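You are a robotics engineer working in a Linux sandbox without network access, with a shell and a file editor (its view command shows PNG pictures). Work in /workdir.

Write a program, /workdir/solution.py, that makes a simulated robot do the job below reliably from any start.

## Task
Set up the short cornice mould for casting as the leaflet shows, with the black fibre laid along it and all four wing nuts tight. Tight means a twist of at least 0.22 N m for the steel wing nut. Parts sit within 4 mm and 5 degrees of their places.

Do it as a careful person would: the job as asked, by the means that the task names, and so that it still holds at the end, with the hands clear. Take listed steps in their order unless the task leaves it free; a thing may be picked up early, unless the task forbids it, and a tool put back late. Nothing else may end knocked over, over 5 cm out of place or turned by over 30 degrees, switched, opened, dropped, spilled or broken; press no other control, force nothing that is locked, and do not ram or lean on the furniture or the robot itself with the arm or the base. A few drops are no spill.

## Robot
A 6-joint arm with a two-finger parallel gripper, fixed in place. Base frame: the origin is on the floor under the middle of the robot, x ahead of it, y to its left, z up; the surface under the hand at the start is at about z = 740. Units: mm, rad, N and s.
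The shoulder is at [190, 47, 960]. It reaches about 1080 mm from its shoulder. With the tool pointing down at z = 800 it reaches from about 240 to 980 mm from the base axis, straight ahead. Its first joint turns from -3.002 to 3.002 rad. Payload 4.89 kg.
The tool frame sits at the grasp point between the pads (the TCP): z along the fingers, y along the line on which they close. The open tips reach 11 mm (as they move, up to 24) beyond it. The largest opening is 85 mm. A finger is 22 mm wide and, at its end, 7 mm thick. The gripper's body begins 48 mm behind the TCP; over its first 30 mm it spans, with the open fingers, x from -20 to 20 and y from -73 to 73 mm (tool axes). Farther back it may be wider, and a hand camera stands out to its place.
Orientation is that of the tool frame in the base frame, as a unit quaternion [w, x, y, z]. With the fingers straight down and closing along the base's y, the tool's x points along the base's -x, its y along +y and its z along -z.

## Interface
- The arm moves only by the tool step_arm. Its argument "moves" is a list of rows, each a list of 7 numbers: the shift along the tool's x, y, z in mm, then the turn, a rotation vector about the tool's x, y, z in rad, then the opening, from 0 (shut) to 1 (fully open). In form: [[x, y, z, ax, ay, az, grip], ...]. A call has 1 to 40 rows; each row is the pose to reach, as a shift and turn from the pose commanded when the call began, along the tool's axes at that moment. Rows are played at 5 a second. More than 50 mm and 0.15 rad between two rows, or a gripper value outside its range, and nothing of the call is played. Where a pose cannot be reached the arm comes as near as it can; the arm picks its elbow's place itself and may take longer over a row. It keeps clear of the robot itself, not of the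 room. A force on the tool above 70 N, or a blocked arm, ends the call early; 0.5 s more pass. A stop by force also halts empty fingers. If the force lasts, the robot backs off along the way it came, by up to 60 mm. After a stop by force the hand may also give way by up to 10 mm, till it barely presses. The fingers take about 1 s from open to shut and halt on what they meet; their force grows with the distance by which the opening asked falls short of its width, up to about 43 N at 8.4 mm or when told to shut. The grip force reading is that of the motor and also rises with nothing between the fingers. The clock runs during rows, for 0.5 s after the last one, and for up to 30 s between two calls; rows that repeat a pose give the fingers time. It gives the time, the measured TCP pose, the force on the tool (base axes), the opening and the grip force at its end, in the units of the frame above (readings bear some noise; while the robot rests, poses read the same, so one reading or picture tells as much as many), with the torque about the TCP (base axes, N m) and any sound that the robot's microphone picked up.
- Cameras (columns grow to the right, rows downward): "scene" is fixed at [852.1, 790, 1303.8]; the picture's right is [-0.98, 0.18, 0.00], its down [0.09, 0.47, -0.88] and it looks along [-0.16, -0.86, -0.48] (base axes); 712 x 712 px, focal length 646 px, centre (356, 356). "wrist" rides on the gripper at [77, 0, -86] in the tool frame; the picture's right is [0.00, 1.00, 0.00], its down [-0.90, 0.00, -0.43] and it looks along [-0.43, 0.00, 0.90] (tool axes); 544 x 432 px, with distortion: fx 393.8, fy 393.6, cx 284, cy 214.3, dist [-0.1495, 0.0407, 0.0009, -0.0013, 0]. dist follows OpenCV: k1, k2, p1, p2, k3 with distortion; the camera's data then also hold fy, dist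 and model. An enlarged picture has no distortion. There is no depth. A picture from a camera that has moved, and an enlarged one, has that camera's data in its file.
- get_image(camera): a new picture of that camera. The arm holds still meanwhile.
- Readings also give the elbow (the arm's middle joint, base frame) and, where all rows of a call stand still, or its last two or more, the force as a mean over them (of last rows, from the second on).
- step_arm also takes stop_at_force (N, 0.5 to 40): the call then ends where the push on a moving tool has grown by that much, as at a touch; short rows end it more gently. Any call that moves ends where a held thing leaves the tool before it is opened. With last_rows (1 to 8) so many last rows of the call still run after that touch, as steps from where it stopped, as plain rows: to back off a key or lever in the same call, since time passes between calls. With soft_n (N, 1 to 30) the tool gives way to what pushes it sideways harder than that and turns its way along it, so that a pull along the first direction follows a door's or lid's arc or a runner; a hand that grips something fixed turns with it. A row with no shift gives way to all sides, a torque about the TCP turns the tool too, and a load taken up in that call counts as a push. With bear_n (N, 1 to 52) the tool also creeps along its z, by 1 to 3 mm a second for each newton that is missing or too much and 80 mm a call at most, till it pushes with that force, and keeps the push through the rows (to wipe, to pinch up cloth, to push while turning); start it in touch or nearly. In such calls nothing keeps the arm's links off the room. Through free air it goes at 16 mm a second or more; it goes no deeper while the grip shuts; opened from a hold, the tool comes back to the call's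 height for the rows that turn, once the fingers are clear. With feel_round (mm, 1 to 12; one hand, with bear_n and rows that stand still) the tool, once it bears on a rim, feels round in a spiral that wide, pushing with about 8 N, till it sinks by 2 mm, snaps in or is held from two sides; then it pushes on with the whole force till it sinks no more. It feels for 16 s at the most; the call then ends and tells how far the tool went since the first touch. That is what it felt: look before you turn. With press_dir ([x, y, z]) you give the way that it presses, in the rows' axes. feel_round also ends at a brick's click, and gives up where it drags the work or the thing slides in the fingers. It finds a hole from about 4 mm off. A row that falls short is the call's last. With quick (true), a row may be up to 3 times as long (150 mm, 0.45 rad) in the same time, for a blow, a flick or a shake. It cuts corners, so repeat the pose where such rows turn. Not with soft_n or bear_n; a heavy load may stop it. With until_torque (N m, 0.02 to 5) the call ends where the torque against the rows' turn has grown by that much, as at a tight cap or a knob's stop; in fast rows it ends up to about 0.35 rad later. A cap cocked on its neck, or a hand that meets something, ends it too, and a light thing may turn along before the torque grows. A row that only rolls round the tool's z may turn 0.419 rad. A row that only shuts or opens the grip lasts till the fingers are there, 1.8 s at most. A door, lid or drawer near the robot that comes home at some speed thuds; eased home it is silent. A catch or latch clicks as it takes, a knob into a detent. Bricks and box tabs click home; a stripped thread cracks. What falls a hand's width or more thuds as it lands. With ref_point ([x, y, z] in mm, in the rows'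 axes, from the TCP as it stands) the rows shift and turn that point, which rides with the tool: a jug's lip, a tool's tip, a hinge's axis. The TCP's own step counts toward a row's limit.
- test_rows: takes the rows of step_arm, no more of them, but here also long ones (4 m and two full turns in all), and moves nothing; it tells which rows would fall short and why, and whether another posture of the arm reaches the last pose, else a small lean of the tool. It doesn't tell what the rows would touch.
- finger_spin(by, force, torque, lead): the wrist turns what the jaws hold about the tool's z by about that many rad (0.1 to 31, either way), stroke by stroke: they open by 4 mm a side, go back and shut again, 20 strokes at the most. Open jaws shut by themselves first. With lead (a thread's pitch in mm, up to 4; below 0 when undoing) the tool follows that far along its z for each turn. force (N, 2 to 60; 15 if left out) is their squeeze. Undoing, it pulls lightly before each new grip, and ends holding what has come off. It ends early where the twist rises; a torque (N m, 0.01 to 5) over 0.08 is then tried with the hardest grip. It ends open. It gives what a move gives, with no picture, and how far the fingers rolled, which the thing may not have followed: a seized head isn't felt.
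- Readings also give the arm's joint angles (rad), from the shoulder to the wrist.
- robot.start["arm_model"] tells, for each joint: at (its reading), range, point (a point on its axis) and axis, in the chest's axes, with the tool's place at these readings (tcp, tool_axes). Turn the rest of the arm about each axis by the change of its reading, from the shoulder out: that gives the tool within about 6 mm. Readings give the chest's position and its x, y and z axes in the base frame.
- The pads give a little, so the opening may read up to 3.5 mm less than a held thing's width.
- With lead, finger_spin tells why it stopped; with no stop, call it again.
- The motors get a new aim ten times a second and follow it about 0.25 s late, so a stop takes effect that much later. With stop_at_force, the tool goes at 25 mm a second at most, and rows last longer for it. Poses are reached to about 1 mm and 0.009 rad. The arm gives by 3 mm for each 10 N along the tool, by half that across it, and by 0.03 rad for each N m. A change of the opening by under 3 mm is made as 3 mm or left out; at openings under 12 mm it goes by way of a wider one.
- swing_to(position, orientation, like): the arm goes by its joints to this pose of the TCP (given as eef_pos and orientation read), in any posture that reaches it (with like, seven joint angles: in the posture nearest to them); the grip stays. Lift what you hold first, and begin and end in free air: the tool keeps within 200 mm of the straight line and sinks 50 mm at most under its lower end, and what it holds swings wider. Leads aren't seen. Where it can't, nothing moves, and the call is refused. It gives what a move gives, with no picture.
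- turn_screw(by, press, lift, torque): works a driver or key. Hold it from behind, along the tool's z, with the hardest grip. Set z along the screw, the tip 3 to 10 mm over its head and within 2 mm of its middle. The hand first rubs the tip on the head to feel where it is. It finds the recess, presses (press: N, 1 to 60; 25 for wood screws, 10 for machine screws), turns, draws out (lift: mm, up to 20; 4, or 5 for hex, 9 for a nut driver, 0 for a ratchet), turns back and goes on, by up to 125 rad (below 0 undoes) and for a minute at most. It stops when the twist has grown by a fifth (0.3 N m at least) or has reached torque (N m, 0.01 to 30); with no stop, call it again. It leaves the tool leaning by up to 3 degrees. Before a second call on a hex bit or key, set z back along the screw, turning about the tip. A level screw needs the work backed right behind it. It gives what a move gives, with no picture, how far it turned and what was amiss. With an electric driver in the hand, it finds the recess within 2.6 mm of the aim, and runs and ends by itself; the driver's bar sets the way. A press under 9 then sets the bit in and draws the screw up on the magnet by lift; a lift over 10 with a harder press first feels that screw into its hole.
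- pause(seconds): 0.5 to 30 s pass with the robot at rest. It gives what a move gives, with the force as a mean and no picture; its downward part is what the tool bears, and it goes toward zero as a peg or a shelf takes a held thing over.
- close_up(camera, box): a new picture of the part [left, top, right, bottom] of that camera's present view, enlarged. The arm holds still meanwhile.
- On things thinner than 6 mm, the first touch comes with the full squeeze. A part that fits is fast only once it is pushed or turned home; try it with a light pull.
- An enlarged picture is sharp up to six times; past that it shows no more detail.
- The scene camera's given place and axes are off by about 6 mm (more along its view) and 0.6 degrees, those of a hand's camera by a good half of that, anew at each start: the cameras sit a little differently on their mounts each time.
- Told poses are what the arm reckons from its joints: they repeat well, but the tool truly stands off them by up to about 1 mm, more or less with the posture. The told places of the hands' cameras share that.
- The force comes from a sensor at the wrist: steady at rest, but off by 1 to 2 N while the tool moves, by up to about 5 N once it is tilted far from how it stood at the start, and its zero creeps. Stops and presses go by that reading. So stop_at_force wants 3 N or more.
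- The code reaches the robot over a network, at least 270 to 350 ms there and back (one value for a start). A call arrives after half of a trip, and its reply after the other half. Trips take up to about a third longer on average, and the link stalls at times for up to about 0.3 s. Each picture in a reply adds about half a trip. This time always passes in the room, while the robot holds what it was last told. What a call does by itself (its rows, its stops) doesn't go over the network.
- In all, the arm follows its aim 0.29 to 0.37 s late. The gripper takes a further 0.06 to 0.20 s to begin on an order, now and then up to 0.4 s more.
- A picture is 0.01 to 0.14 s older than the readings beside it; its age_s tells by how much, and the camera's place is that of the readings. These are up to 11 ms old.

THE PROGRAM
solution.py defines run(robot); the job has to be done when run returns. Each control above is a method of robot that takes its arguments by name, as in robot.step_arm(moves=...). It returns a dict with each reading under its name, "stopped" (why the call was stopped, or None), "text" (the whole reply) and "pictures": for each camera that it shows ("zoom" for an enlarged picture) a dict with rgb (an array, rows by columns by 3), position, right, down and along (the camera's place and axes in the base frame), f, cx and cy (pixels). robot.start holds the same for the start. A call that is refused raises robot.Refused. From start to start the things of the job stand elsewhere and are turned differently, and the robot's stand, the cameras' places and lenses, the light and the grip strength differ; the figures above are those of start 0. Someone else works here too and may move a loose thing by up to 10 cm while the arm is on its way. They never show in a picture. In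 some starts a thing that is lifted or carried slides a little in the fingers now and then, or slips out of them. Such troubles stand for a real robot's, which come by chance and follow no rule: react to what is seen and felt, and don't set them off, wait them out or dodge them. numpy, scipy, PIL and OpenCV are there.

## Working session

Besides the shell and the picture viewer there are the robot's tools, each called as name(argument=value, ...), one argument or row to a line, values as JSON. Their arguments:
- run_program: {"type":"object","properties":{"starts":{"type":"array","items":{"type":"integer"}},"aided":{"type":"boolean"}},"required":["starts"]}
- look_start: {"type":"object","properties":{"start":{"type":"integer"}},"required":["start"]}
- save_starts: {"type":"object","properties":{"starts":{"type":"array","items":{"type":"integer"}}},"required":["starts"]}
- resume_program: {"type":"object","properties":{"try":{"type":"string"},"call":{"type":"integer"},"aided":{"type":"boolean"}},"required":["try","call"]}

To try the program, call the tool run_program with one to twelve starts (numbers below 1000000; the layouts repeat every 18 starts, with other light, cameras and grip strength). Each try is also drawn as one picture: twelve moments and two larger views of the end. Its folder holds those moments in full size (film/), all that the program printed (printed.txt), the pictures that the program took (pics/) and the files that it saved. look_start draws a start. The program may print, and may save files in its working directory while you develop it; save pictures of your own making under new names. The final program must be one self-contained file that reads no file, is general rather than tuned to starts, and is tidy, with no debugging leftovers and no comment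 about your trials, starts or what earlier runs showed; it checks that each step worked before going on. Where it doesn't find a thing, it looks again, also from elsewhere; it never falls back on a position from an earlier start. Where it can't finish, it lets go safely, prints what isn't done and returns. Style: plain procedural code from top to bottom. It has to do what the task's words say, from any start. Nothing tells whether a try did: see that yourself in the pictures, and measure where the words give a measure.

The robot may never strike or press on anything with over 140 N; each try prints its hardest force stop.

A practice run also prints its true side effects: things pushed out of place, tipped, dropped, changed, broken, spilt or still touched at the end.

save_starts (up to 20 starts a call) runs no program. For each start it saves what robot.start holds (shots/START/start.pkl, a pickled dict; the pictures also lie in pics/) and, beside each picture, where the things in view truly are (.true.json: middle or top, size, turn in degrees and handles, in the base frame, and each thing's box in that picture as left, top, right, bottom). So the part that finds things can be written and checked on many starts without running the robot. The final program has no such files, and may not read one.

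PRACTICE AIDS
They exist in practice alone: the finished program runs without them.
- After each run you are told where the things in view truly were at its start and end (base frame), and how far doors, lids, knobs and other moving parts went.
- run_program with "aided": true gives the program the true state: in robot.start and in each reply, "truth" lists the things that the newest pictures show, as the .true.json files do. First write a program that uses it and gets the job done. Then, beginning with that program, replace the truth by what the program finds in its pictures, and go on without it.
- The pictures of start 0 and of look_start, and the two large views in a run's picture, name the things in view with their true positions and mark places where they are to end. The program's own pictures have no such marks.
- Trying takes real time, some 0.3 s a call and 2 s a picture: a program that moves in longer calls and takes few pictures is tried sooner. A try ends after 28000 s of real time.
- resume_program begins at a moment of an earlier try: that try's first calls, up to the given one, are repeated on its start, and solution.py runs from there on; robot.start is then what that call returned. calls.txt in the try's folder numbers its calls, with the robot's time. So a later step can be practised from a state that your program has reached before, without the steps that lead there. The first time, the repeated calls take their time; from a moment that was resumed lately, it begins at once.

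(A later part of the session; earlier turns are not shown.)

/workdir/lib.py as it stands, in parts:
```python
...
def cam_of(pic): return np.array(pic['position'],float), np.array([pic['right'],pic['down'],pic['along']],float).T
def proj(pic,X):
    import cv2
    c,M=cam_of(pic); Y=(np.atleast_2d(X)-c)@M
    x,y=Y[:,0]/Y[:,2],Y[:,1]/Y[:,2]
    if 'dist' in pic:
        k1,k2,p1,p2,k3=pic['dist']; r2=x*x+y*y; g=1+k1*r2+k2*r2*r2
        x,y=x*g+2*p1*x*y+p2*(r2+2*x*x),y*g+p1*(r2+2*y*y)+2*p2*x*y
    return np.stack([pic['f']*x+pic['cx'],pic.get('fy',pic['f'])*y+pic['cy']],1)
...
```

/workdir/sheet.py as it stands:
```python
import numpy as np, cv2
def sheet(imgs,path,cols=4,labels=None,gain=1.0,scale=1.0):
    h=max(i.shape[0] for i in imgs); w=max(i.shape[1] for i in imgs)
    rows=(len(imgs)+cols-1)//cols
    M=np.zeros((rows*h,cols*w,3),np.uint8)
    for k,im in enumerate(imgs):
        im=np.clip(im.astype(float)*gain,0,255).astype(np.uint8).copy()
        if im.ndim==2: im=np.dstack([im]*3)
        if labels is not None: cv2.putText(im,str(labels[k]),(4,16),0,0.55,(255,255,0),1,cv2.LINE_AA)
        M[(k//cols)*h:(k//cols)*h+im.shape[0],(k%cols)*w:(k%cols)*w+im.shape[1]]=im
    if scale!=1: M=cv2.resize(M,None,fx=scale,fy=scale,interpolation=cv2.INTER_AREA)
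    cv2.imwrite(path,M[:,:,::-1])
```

View /workdir/v/a.png

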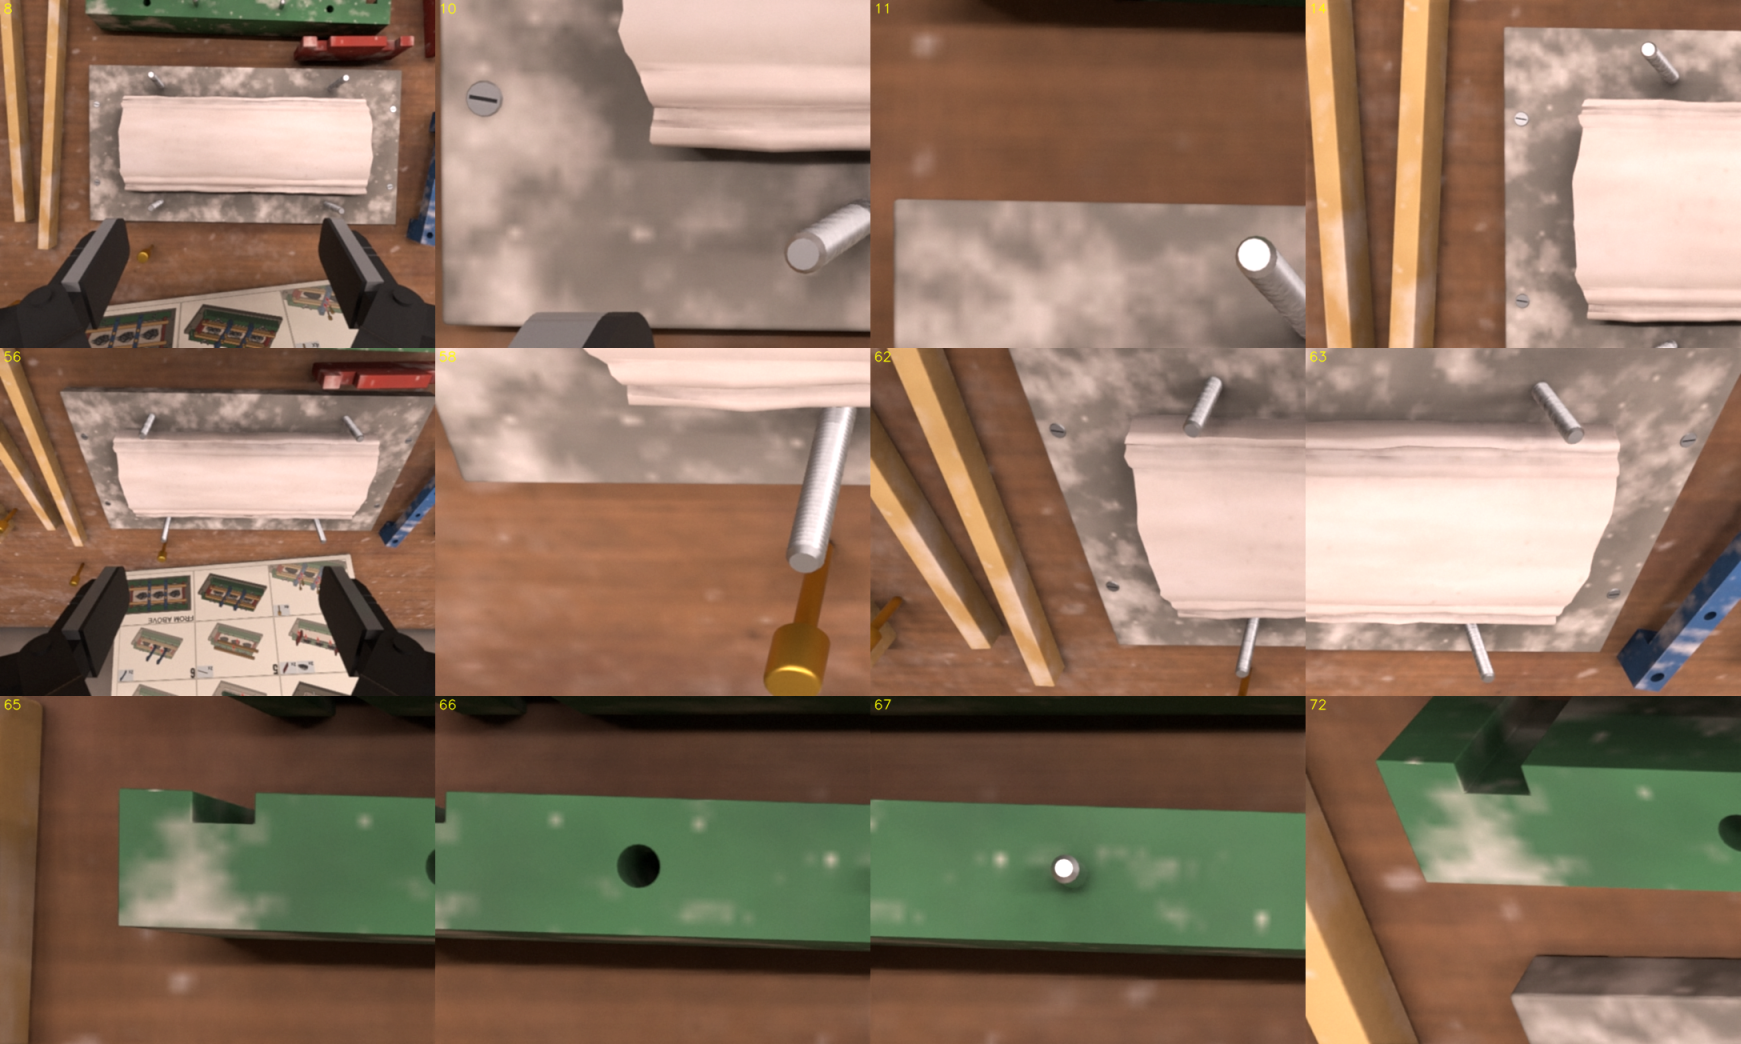

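View /workdir/v/b.png

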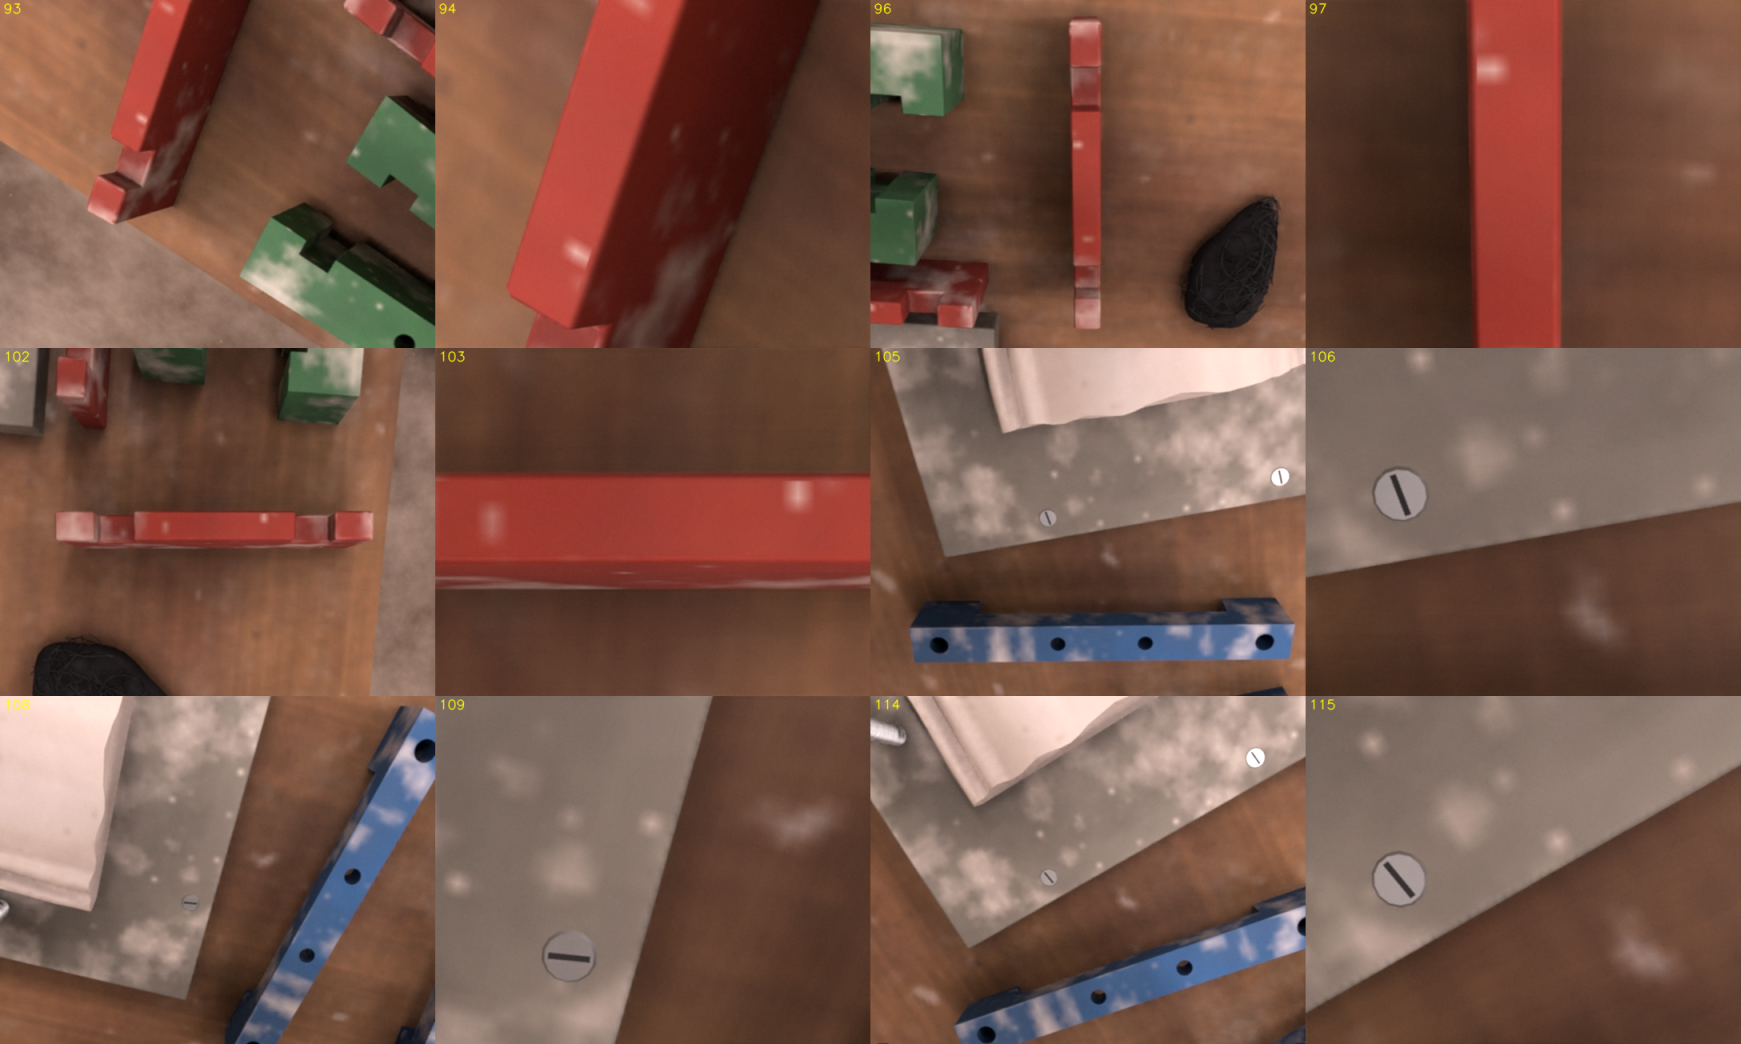

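View /workdir/v/c.png

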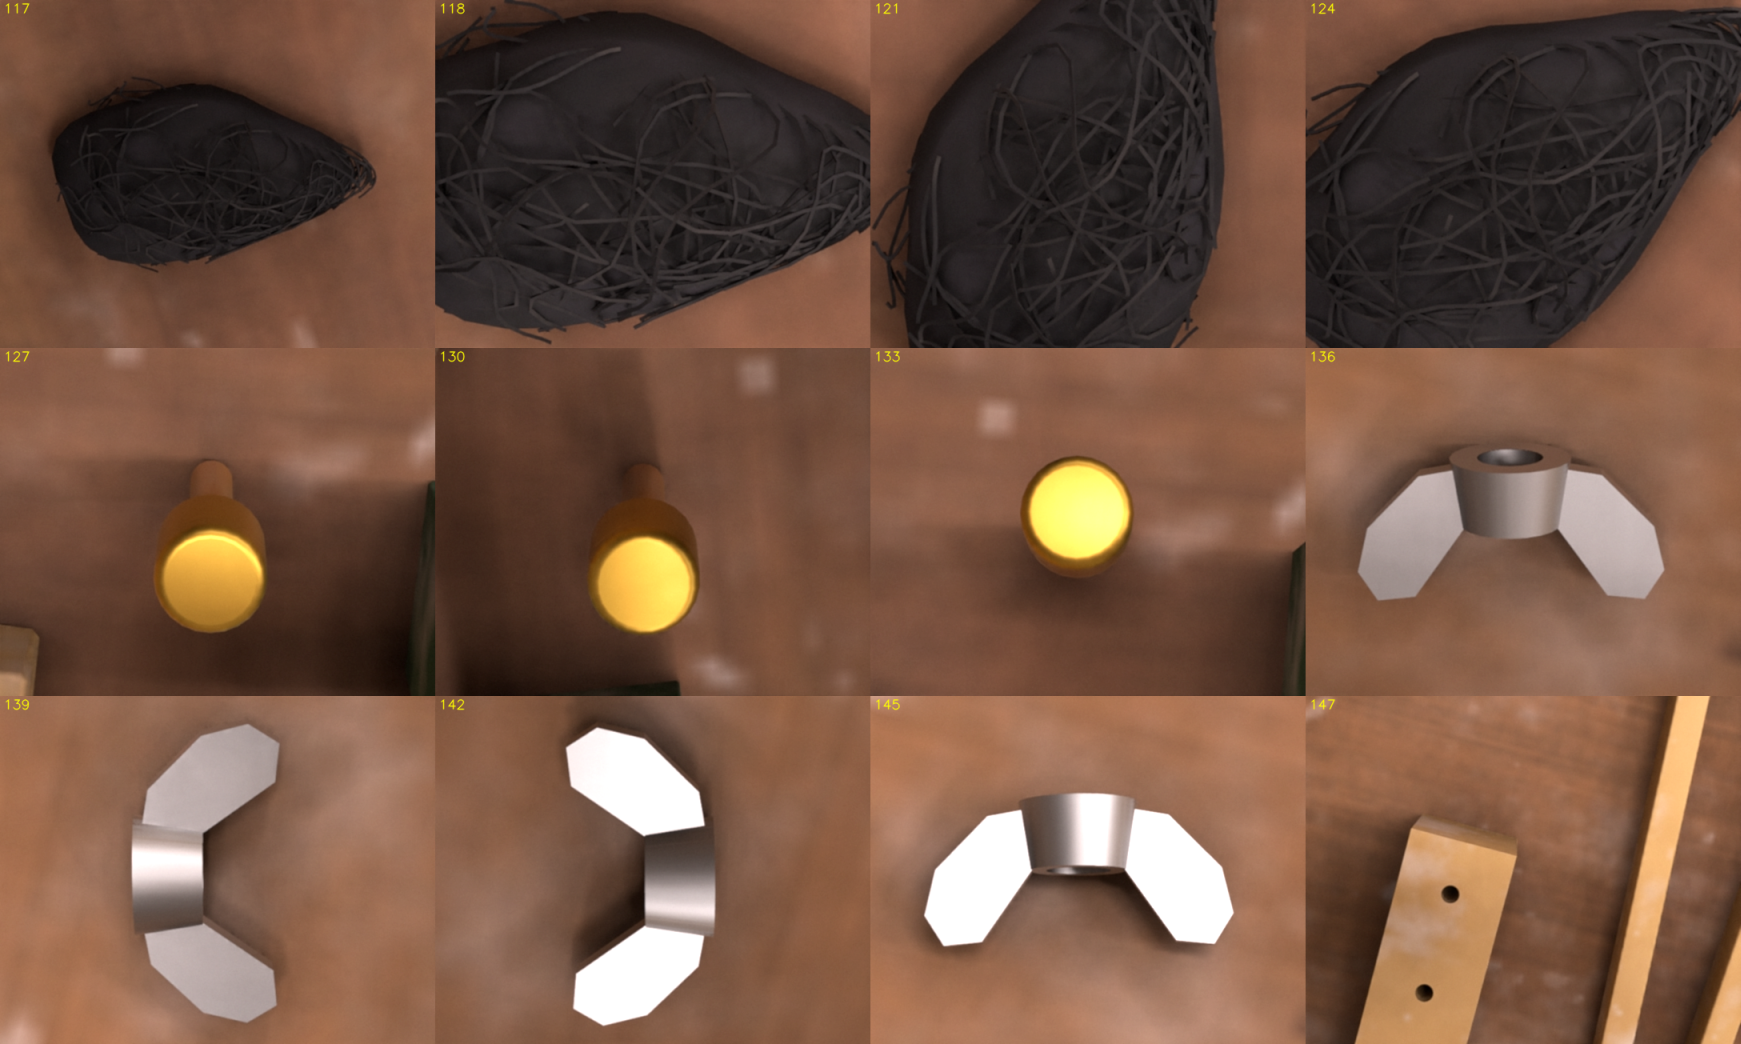

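```bash
cd /workdir
cat > ba.py <<'E'
import pickle,cv2,numpy as np,time
from lib import *
from scipy.optimize import least_squares
L=pickle.load(open('d0.pkl','rb'))[:92]
sift=cv2.SIFT_create(1500,contrastThreshold=0.015)
views=[]  # group by pose
for l in L:
    if not views or np.linalg.norm(l['p']-views[-1]['p'])>1: views.append(dict(p=l['p'],L=[]))
    views[-1]['L'].append(l)
for v in views:
    R=[];D=[];F=[]
    for l in v['L']:
        pic=l['pic']; g=cv2.cvtColor(pic['rgb'],cv2.COLOR_RGB2GRAY)
        if pic['f']>1100 or pic['f']<400: continue
        k,d=sift.detectAndCompute(g,None)
        u=np.array([x.pt for x in k])
        R.append(np.c_[(u[:,0]-pic['cx'])/pic['f'],(u[:,1]-pic['cy'])/pic['f'],np.ones(len(u))]);D.append(d)
    if R: v['r']=np.vstack(R);v['d']=np.vstack(D)
    v['c'],v['M']=cam_of(v['L'][-1]['pic'])
    print(len(v.get('r',[])),np.round(np.ptp([l['pic']['position'] for l in v['L']],axis=0),2))
views=[v for v in views if 'r' in v]
bf=cv2.BFMatcher()
I=[];J=[];A=[];B=[]
def gap(c1,d1,c2,d2):
    n=np.cross(d1,d2); nn=np.linalg.norm(n,axis=1)
    t=np.sum(np.cross(c2-c1,d2)*n,1)/nn**2
    return np.sum((c2-c1)*n,1)/nn, c1+d1*t[:,None]
for i,a in enumerate(views):
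    for j,b in enumerate(views[:i]):
        m=[x[0] for x in bf.knnMatch(a['d'],b['d'],k=2) if x[0].distance<0.75*x[1].distance]
        ra=a['r'][[x.queryIdx for x in m]]; rb=b['r'][[x.trainIdx for x in m]]
        g,X=gap(a['c'],ra@a['M'].T,b['c'],rb@b['M'].T)
        ok=(abs(g)<12)&(X[:,2]>720)&(X[:,2]<830)
        print(i,j,len(m),ok.sum(),np.round(np.median(g[ok]),2),end=' | ')
        I+=[i]*ok.sum();J+=[j]*ok.sum();A.append(ra[ok]);B.append(rb[ok])
I=np.array(I);J=np.array(J);A=np.vstack(A);B=np.vstack(B)
C=np.array([v['c'] for v in views]);M=np.array([v['M'] for v in views])
def poses(x):
    M2=M@Rot.from_rotvec(x[3:6]/300).as_matrix(); C2=C+M@x[:3]
    if len(x)>9:
        e=x[9:].reshape(-1,6); M2=Rot.from_rotvec(e[:,3:]/300).as_matrix()@M2; C2=C2+e[:,:3]
    return C2,M2
def res(x,full=False):
    C2,M2=poses(x); s=np.array([1+x[6]/300,1+x[6]/300,1]); o=np.array([x[7],x[8],0])/1000
    g,X=gap(C2[I],np.einsum('nij,nj->ni',M2[I],A*s+o),C2[J],np.einsum('nij,nj->ni',M2[J],B*s+o))
    if full: return g,X
    return np.r_[g,x[6:9]*W,x[9:]*0.3]
for n,W in((9,100),(9,0.01),(9+6*len(views),100),(9+6*len(views),0.01)):
    r=least_squares(res,np.zeros(n),loss='soft_l1',f_scale=0.3); r=least_squares(res,r.x,loss='cauchy',f_scale=0.15)
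    g,X=res(r.x,True)
    print('\n',np.round(r.x[:9],2),np.median(abs(g)))
    if n>9: print(np.round(r.x[9:].reshape(-1,6),2))
    h,e=np.histogram(X[abs(g)<0.3,2],np.arange(730,810,0.5)); print([(e[k]+.25,h[k]) for k in np.argsort(-h)[:8]])
    if W==100 and n>9: pickle.dump((poses(r.x),C,M,r.x),open('ba0.pkl','wb'))
E
python3 ba.py | sed 's/np.float64//g;s/np.int64//g'
```

```text
823 [0. 0. 0.]
617 [0. 0. 0.]
878 [0.1 0.1 0. ]
853 [0. 0. 0.]
912 [0. 0. 0.]
1019 [0. 0. 0.]
709 [0.  0.1 0. ]
1033 [0. 0. 0.]
0 [0.  0.1 0. ]
0 [0. 0. 0.]
0 [0.  0.  0.1]
0 [0. 0. 0.]
1 0 131 106 -0.13 | 2 0 129 117 1.25 | 2 1 87 61 -0.09 | 3 0 83 70 2.47 | 3 1 132 111 0.69 | 3 2 181 167 1.13 | 4 0 84 59 3.15 | 4 1 187 104 0.02 | 4 2 113 89 2.3 | 4 3 134 113 0.98 | 5 0 170 142 1.19 | 5 1 106 65 0.38 | 5 2 149 115 2.29 | 5 3 64 48 3.01 | 5 4 79 55 3.32 | 6 0 120 102 2.11 | 6 1 162 145 0.92 | 6 2 129 114 2.95 | 6 3 119 109 3.31 | 6 4 134 117 3.02 | 6 5 178 169 1.03 | 7 0 196 174 0.24 | 7 1 78 53 0.06 | 7 2 94 77 1.06 | 7 3 52 30 2.56 | 7 4 47 27 3.19 | 7 5 111 88 1.02 | 7 6 73 41 2.0 | 
 [ 1.15  0.63 -4.03  0.21  0.34  0.82 -0.   -0.    0.  ] 0.1888215004639524
[((758.25), (379)), ((758.75), (349)), ((757.75), (244)), ((759.25), (147)), ((757.25), (105)), ((759.75), (69)), ((756.75), (50)), ((756.25), (31))]

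 [ 1.22  0.26 -4.22 -0.08  0.35  0.86 -1.46 -0.32 -0.55] 0.18405951488037886
[((758.75), (384)), ((758.25), (384)), ((759.25), (183)), ((757.75), (180)), ((759.75), (93)), ((757.25), (84)), ((756.75), (47)), ((760.25), (40))]

 [ -0.81 -48.42 325.57  -0.58 -14.96  19.22  -0.     0.    -0.  ] 8.50802082337207e-05
[[ 1.800e-01  2.200e-01 -5.300e-01  0.000e+00 -0.000e+00  0.000e+00]
 [-1.300e-01 -5.800e-01 -3.000e-02 -0.000e+00  0.000e+00  0.000e+00]
 [-5.250e+00  8.800e-01  2.955e+01  0.000e+00  0.000e+00 -0.000e+00]
 [-1.740e+00 -5.000e-02  2.300e-01  0.000e+00  0.000e+00  0.000e+00]
 [ 1.390e+00 -3.920e+00  3.037e+01 -0.000e+00 -0.000e+00 -0.000e+00]
 [-1.100e-01 -2.100e-01  1.400e-01 -0.000e+00  0.000e+00  0.000e+00]
 [ 5.000e-02  1.100e-01 -3.900e-01  0.000e+00 -0.000e+00  0.000e+00]
 [ 4.000e-02  3.000e-02  2.300e-01 -0.000e+00 -0.000e+00  0.000e+00]]
[((791.25), (2668)), ((730.25), (0)), ((731.25), (0)), ((730.75), (0)), ((732.25), (0)), ((732.75), (0)), ((733.25), (0)), ((731.75), (0))]

 [ -0.81 -48.42 325.57  -0.58 -14.96  19.22  -0.     0.    -0.  ] 8.507940934776156e-05
[[ 1.800e-01  2.200e-01 -5.300e-01  0.000e+00 -0.000e+00  0.000e+00]
 [-1.300e-01 -5.800e-01 -3.000e-02 -0.000e+00  0.000e+00  0.000e+00]
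 [-5.250e+00  8.800e-01  2.955e+01  0.000e+00  0.000e+00 -0.000e+00]
 [-1.740e+00 -5.000e-02  2.300e-01  0.000e+00  0.000e+00  0.000e+00]
 [ 1.390e+00 -3.920e+00  3.037e+01 -0.000e+00 -0.000e+00 -0.000e+00]
 [-1.100e-01 -2.100e-01  1.400e-01 -0.000e+00  0.000e+00  0.000e+00]
 [ 5.000e-02  1.100e-01 -3.900e-01  0.000e+00 -0.000e+00  0.000e+00]
 [ 4.000e-02  3.000e-02  2.300e-01 -0.000e+00 -0.000e+00  0.000e+00]]
[((791.25), (2668)), ((730.25), (0)), ((731.25), (0)), ((730.75), (0)), ((732.25), (0)), ((732.75), (0)), ((733.25), (0)), ((731.75), (0))]
```

```bash
cd /workdir && cat > rect.py <<'E'
import pickle,cv2,numpy as np
from lib import *
from sheet import *
L=pickle.load(open('d0.pkl','rb'))
cal=np.array([1.15,0.63,-4.03,0.21/300,0.34/300,0.82/300])
def fix(pic):
    c,M=cam_of(pic); M2=M@Rot.from_rotvec(cal[3:]).as_matrix()
    return dict(pic,position=c+M@cal[:3],right=M2[:,0],down=M2[:,1],along=M2[:,2])
for l in L: l['pic']=fix(l['pic'])
def ray(i,u,v):
    pic=L[i]['pic']; c,M=cam_of(pic); return c,M@np.array([(u-pic['cx'])/pic['f'],(v-pic['cy'])/pic['f'],1])
def onz(i,u,v,z):
    c,d=ray(i,u,v); return c+d*(z-c[2])/d[2]
def tri(obs):
    A=np.zeros((3,3));b=np.zeros(3)
    for o in obs:
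        c,d=ray(*o); d=d/np.linalg.norm(d); P=np.eye(3)-np.outer(d,d); A+=P;b+=P@c
    return np.linalg.solve(A,b)
def ortho(i,o,ex,ey,xr,yr,s,grid=10):
    xs=np.arange(xr[0],xr[1],1/s); ys=np.arange(yr[1],yr[0],-1/s); X,Y=np.meshgrid(xs,ys)
    u=proj(L[i]['pic'],o+X.reshape(-1,1)*ex+Y.reshape(-1,1)*ey).astype(np.float32).reshape(*X.shape,2)
    im=cv2.remap(L[i]['pic']['rgb'],u[...,0],u[...,1],cv2.INTER_CUBIC)
    im=np.clip(im*1.3,0,255).astype(np.uint8)
    for x in range(int(np.ceil(xr[0]/grid)*grid),int(xr[1]),grid):
        k=int(round((x-xr[0])*s)); im[::3,k]=(0,255,255); cv2.putText(im,str(x),(k+2,im.shape[0]-4),0,0.35,(0,255,255))
    for y in range(int(np.ceil(yr[0]/grid)*grid)+grid,int(yr[1]),grid):
        k=int(round((yr[1]-y)*s)); im[k,::3]=(0,255,255); cv2.putText(im,str(y),(2,k-2),0,0.35,(0,255,255))
    return im
def axes(deg):
    a=np.radians(deg); return np.array([np.cos(a),np.sin(a),0]),np.array([-np.sin(a),np.cos(a),0])
Z=np.array([0,0,1.])
E
python3 - <<'E'
from rect import *
k=1/0.8
print('stud',tri([(10,(804-435)*k,255*k),(58,(805-435)*k,(562-348)*k)]),tri([(11,(1254-870)*k,255*k),(62,(1193-870)*k,(430-348)*k)]))
cs=[onz(8,u*k,v*k,758) for u,v in [(90,65),(401,71),(396,224),(90,220)]]
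print(np.round(cs,1),np.mean(cs,0),[np.linalg.norm(cs[i]-cs[i-1]) for i in range(4)], np.degrees(np.arctan2(*(cs[1]-cs[0]+cs[2]-cs[3])[1::-1])))
print('peg',tri([(67,(1064-870)*k,(868-696)*k),(67,(1064-870)*k,(868-696)*k)][:1]+[(64,0,0)]) if 0 else '')
ims=[]
ex,ey=axes(44)
for i,xr in ((65,(-185,-105)),(66,(-145,-65)),(67,(-80,0))): ims.append(ortho(i,np.array([612,-62,782.]),ex,ey,xr,(-25,35),7))
ex,ey=axes(140)
ims.append(ortho(102,np.array([773,132,788.]),ex,ey,(-70,10),(-30,30),7))
ex,ey=axes(125)
ims.append(ortho(105,np.array([937,-19,770.]),ex,ey,(10,90),(-30,30),7))
ex,ey=axes(60)
ims.append(ortho(145,np.array([359,-333,749.]),ex,ey,(-23,23),(-17,17),12,5))
sheet(ims,'v/a.png',cols=3)
E
```

```text
stud [ 712.11068093 -299.07904482  806.27896426] [ 606.40543043 -193.26597548  806.29948783]
[[ 524.5 -239.9  758. ]
 [ 806.    41.   758. ]
 [ 947.4  -97.6  758. ]
 [ 664.5 -381.5  758. ]] [ 735.60589899 -169.49974069  758.        ] [np.float64(199.14108591082007), np.float64(397.6679089759089), np.float64(197.97189147512097), np.float64(400.8188534289719)] 45.00655118132315
peg 
```

View /workdir/v/a.png

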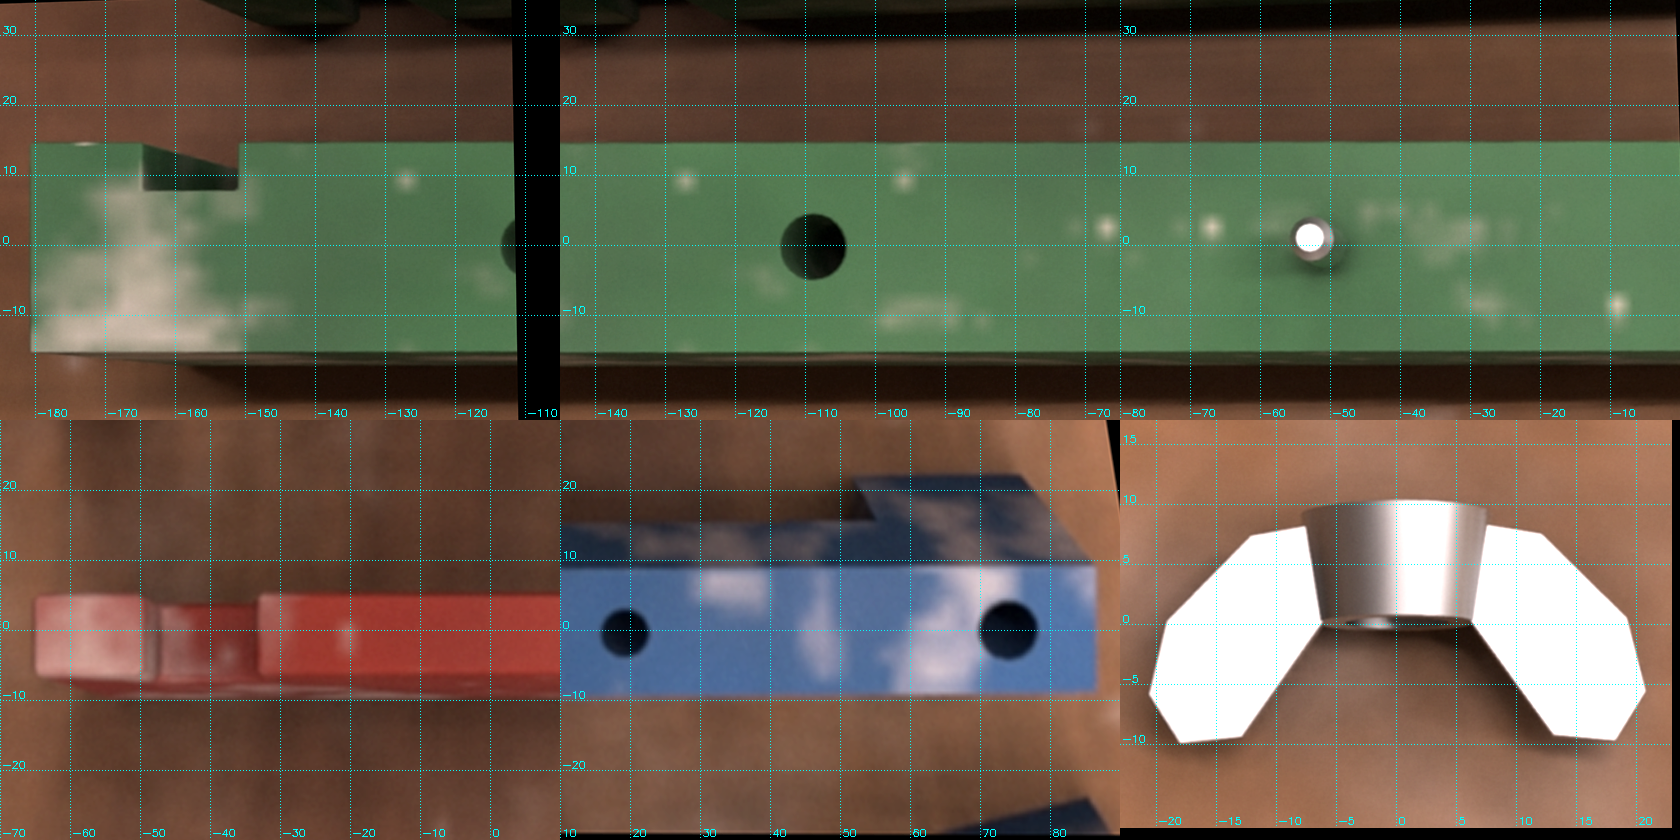

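```bash
cd /workdir && python3 - <<'E'
from rect import *
k=1/0.8
# pixel convention: wide vs zoom at the same pose
for a,b in ((8,9),(0,1),(16,17),(8,14),(8,15)):
    A,B=L[a]['pic'],L[b]['pic']; s=B['f']/A['f']
    H=np.array([[1/s,0,A['cx']-B['cx']/s],[0,1/s,A['cy']-B['cy']/s]],np.float32)
    g=lambda p:cv2.cvtColor(p['rgb'],cv2.COLOR_RGB2GRAY).astype(np.float32)
    cc,H2=cv2.findTransformECC(cv2.GaussianBlur(g(B),(0,0),s*0.7),g(A),H.copy(),cv2.MOTION_AFFINE,(3,100,1e-6),None,1)
    print(round(s,2),round(cc,4),H2@[272,217,1]-H@[272,217,1],'expect if corner conv',0.5/s-0.5,H2[0,0]*s,H2[1,1]*s)
ims=[]
ex,ey=axes(45); o=np.array([735.6,-169.5,0])
ims.append(ortho(62,o+75*ey+Z*758,ex,Z,(-150,-60),(-10,80),6))
ims.append(ortho(58,o-75*ey+Z*758,ex,Z,(-150,-60),(-10,80),6))
ims.append(ortho(63,o+75*ey+Z*758,ex,Z,(60,150),(-10,80),6))
ex,ey=axes(44)
ims.append(ortho(72,np.array([612,-62,740.])+15*ey,ex,Z,(-190,-100),(-10,80),6))
ex,ey=axes(140)
ims.append(ortho(93,np.array([773,132,740.])+6*ey,ex,Z,(-10,80),(-10,80),6))
ex,ey=axes(125)
ims.append(ortho(105,np.array([937,-19,740.])+9*ey,ex,Z,(0,90),(-10,80),6))
sheet(ims,'v/a.png',cols=3)
E
```

```text
2.46 0.9978 [-0.12216358 -0.26074142] expect if corner conv -0.29645299640663036 0.99981904 1.002128
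2.47 0.9969 [-0.25817428 -0.36720916] expect if corner conv -0.29718179718179716 1.001051 0.9993982
2.22 0.999 [-0.20916953 -0.34753224] expect if corner conv -0.2746695752598486 1.0003682 1.0003312
2.33 0.9983 [-0.34133213 -0.29311544] expect if corner conv -0.28569685135464973 0.999903 1.002021
2.35 0.9989 [-0.19275709 -0.22911188] expect if corner conv -0.28746066327765674 1.000343 1.0021421
```

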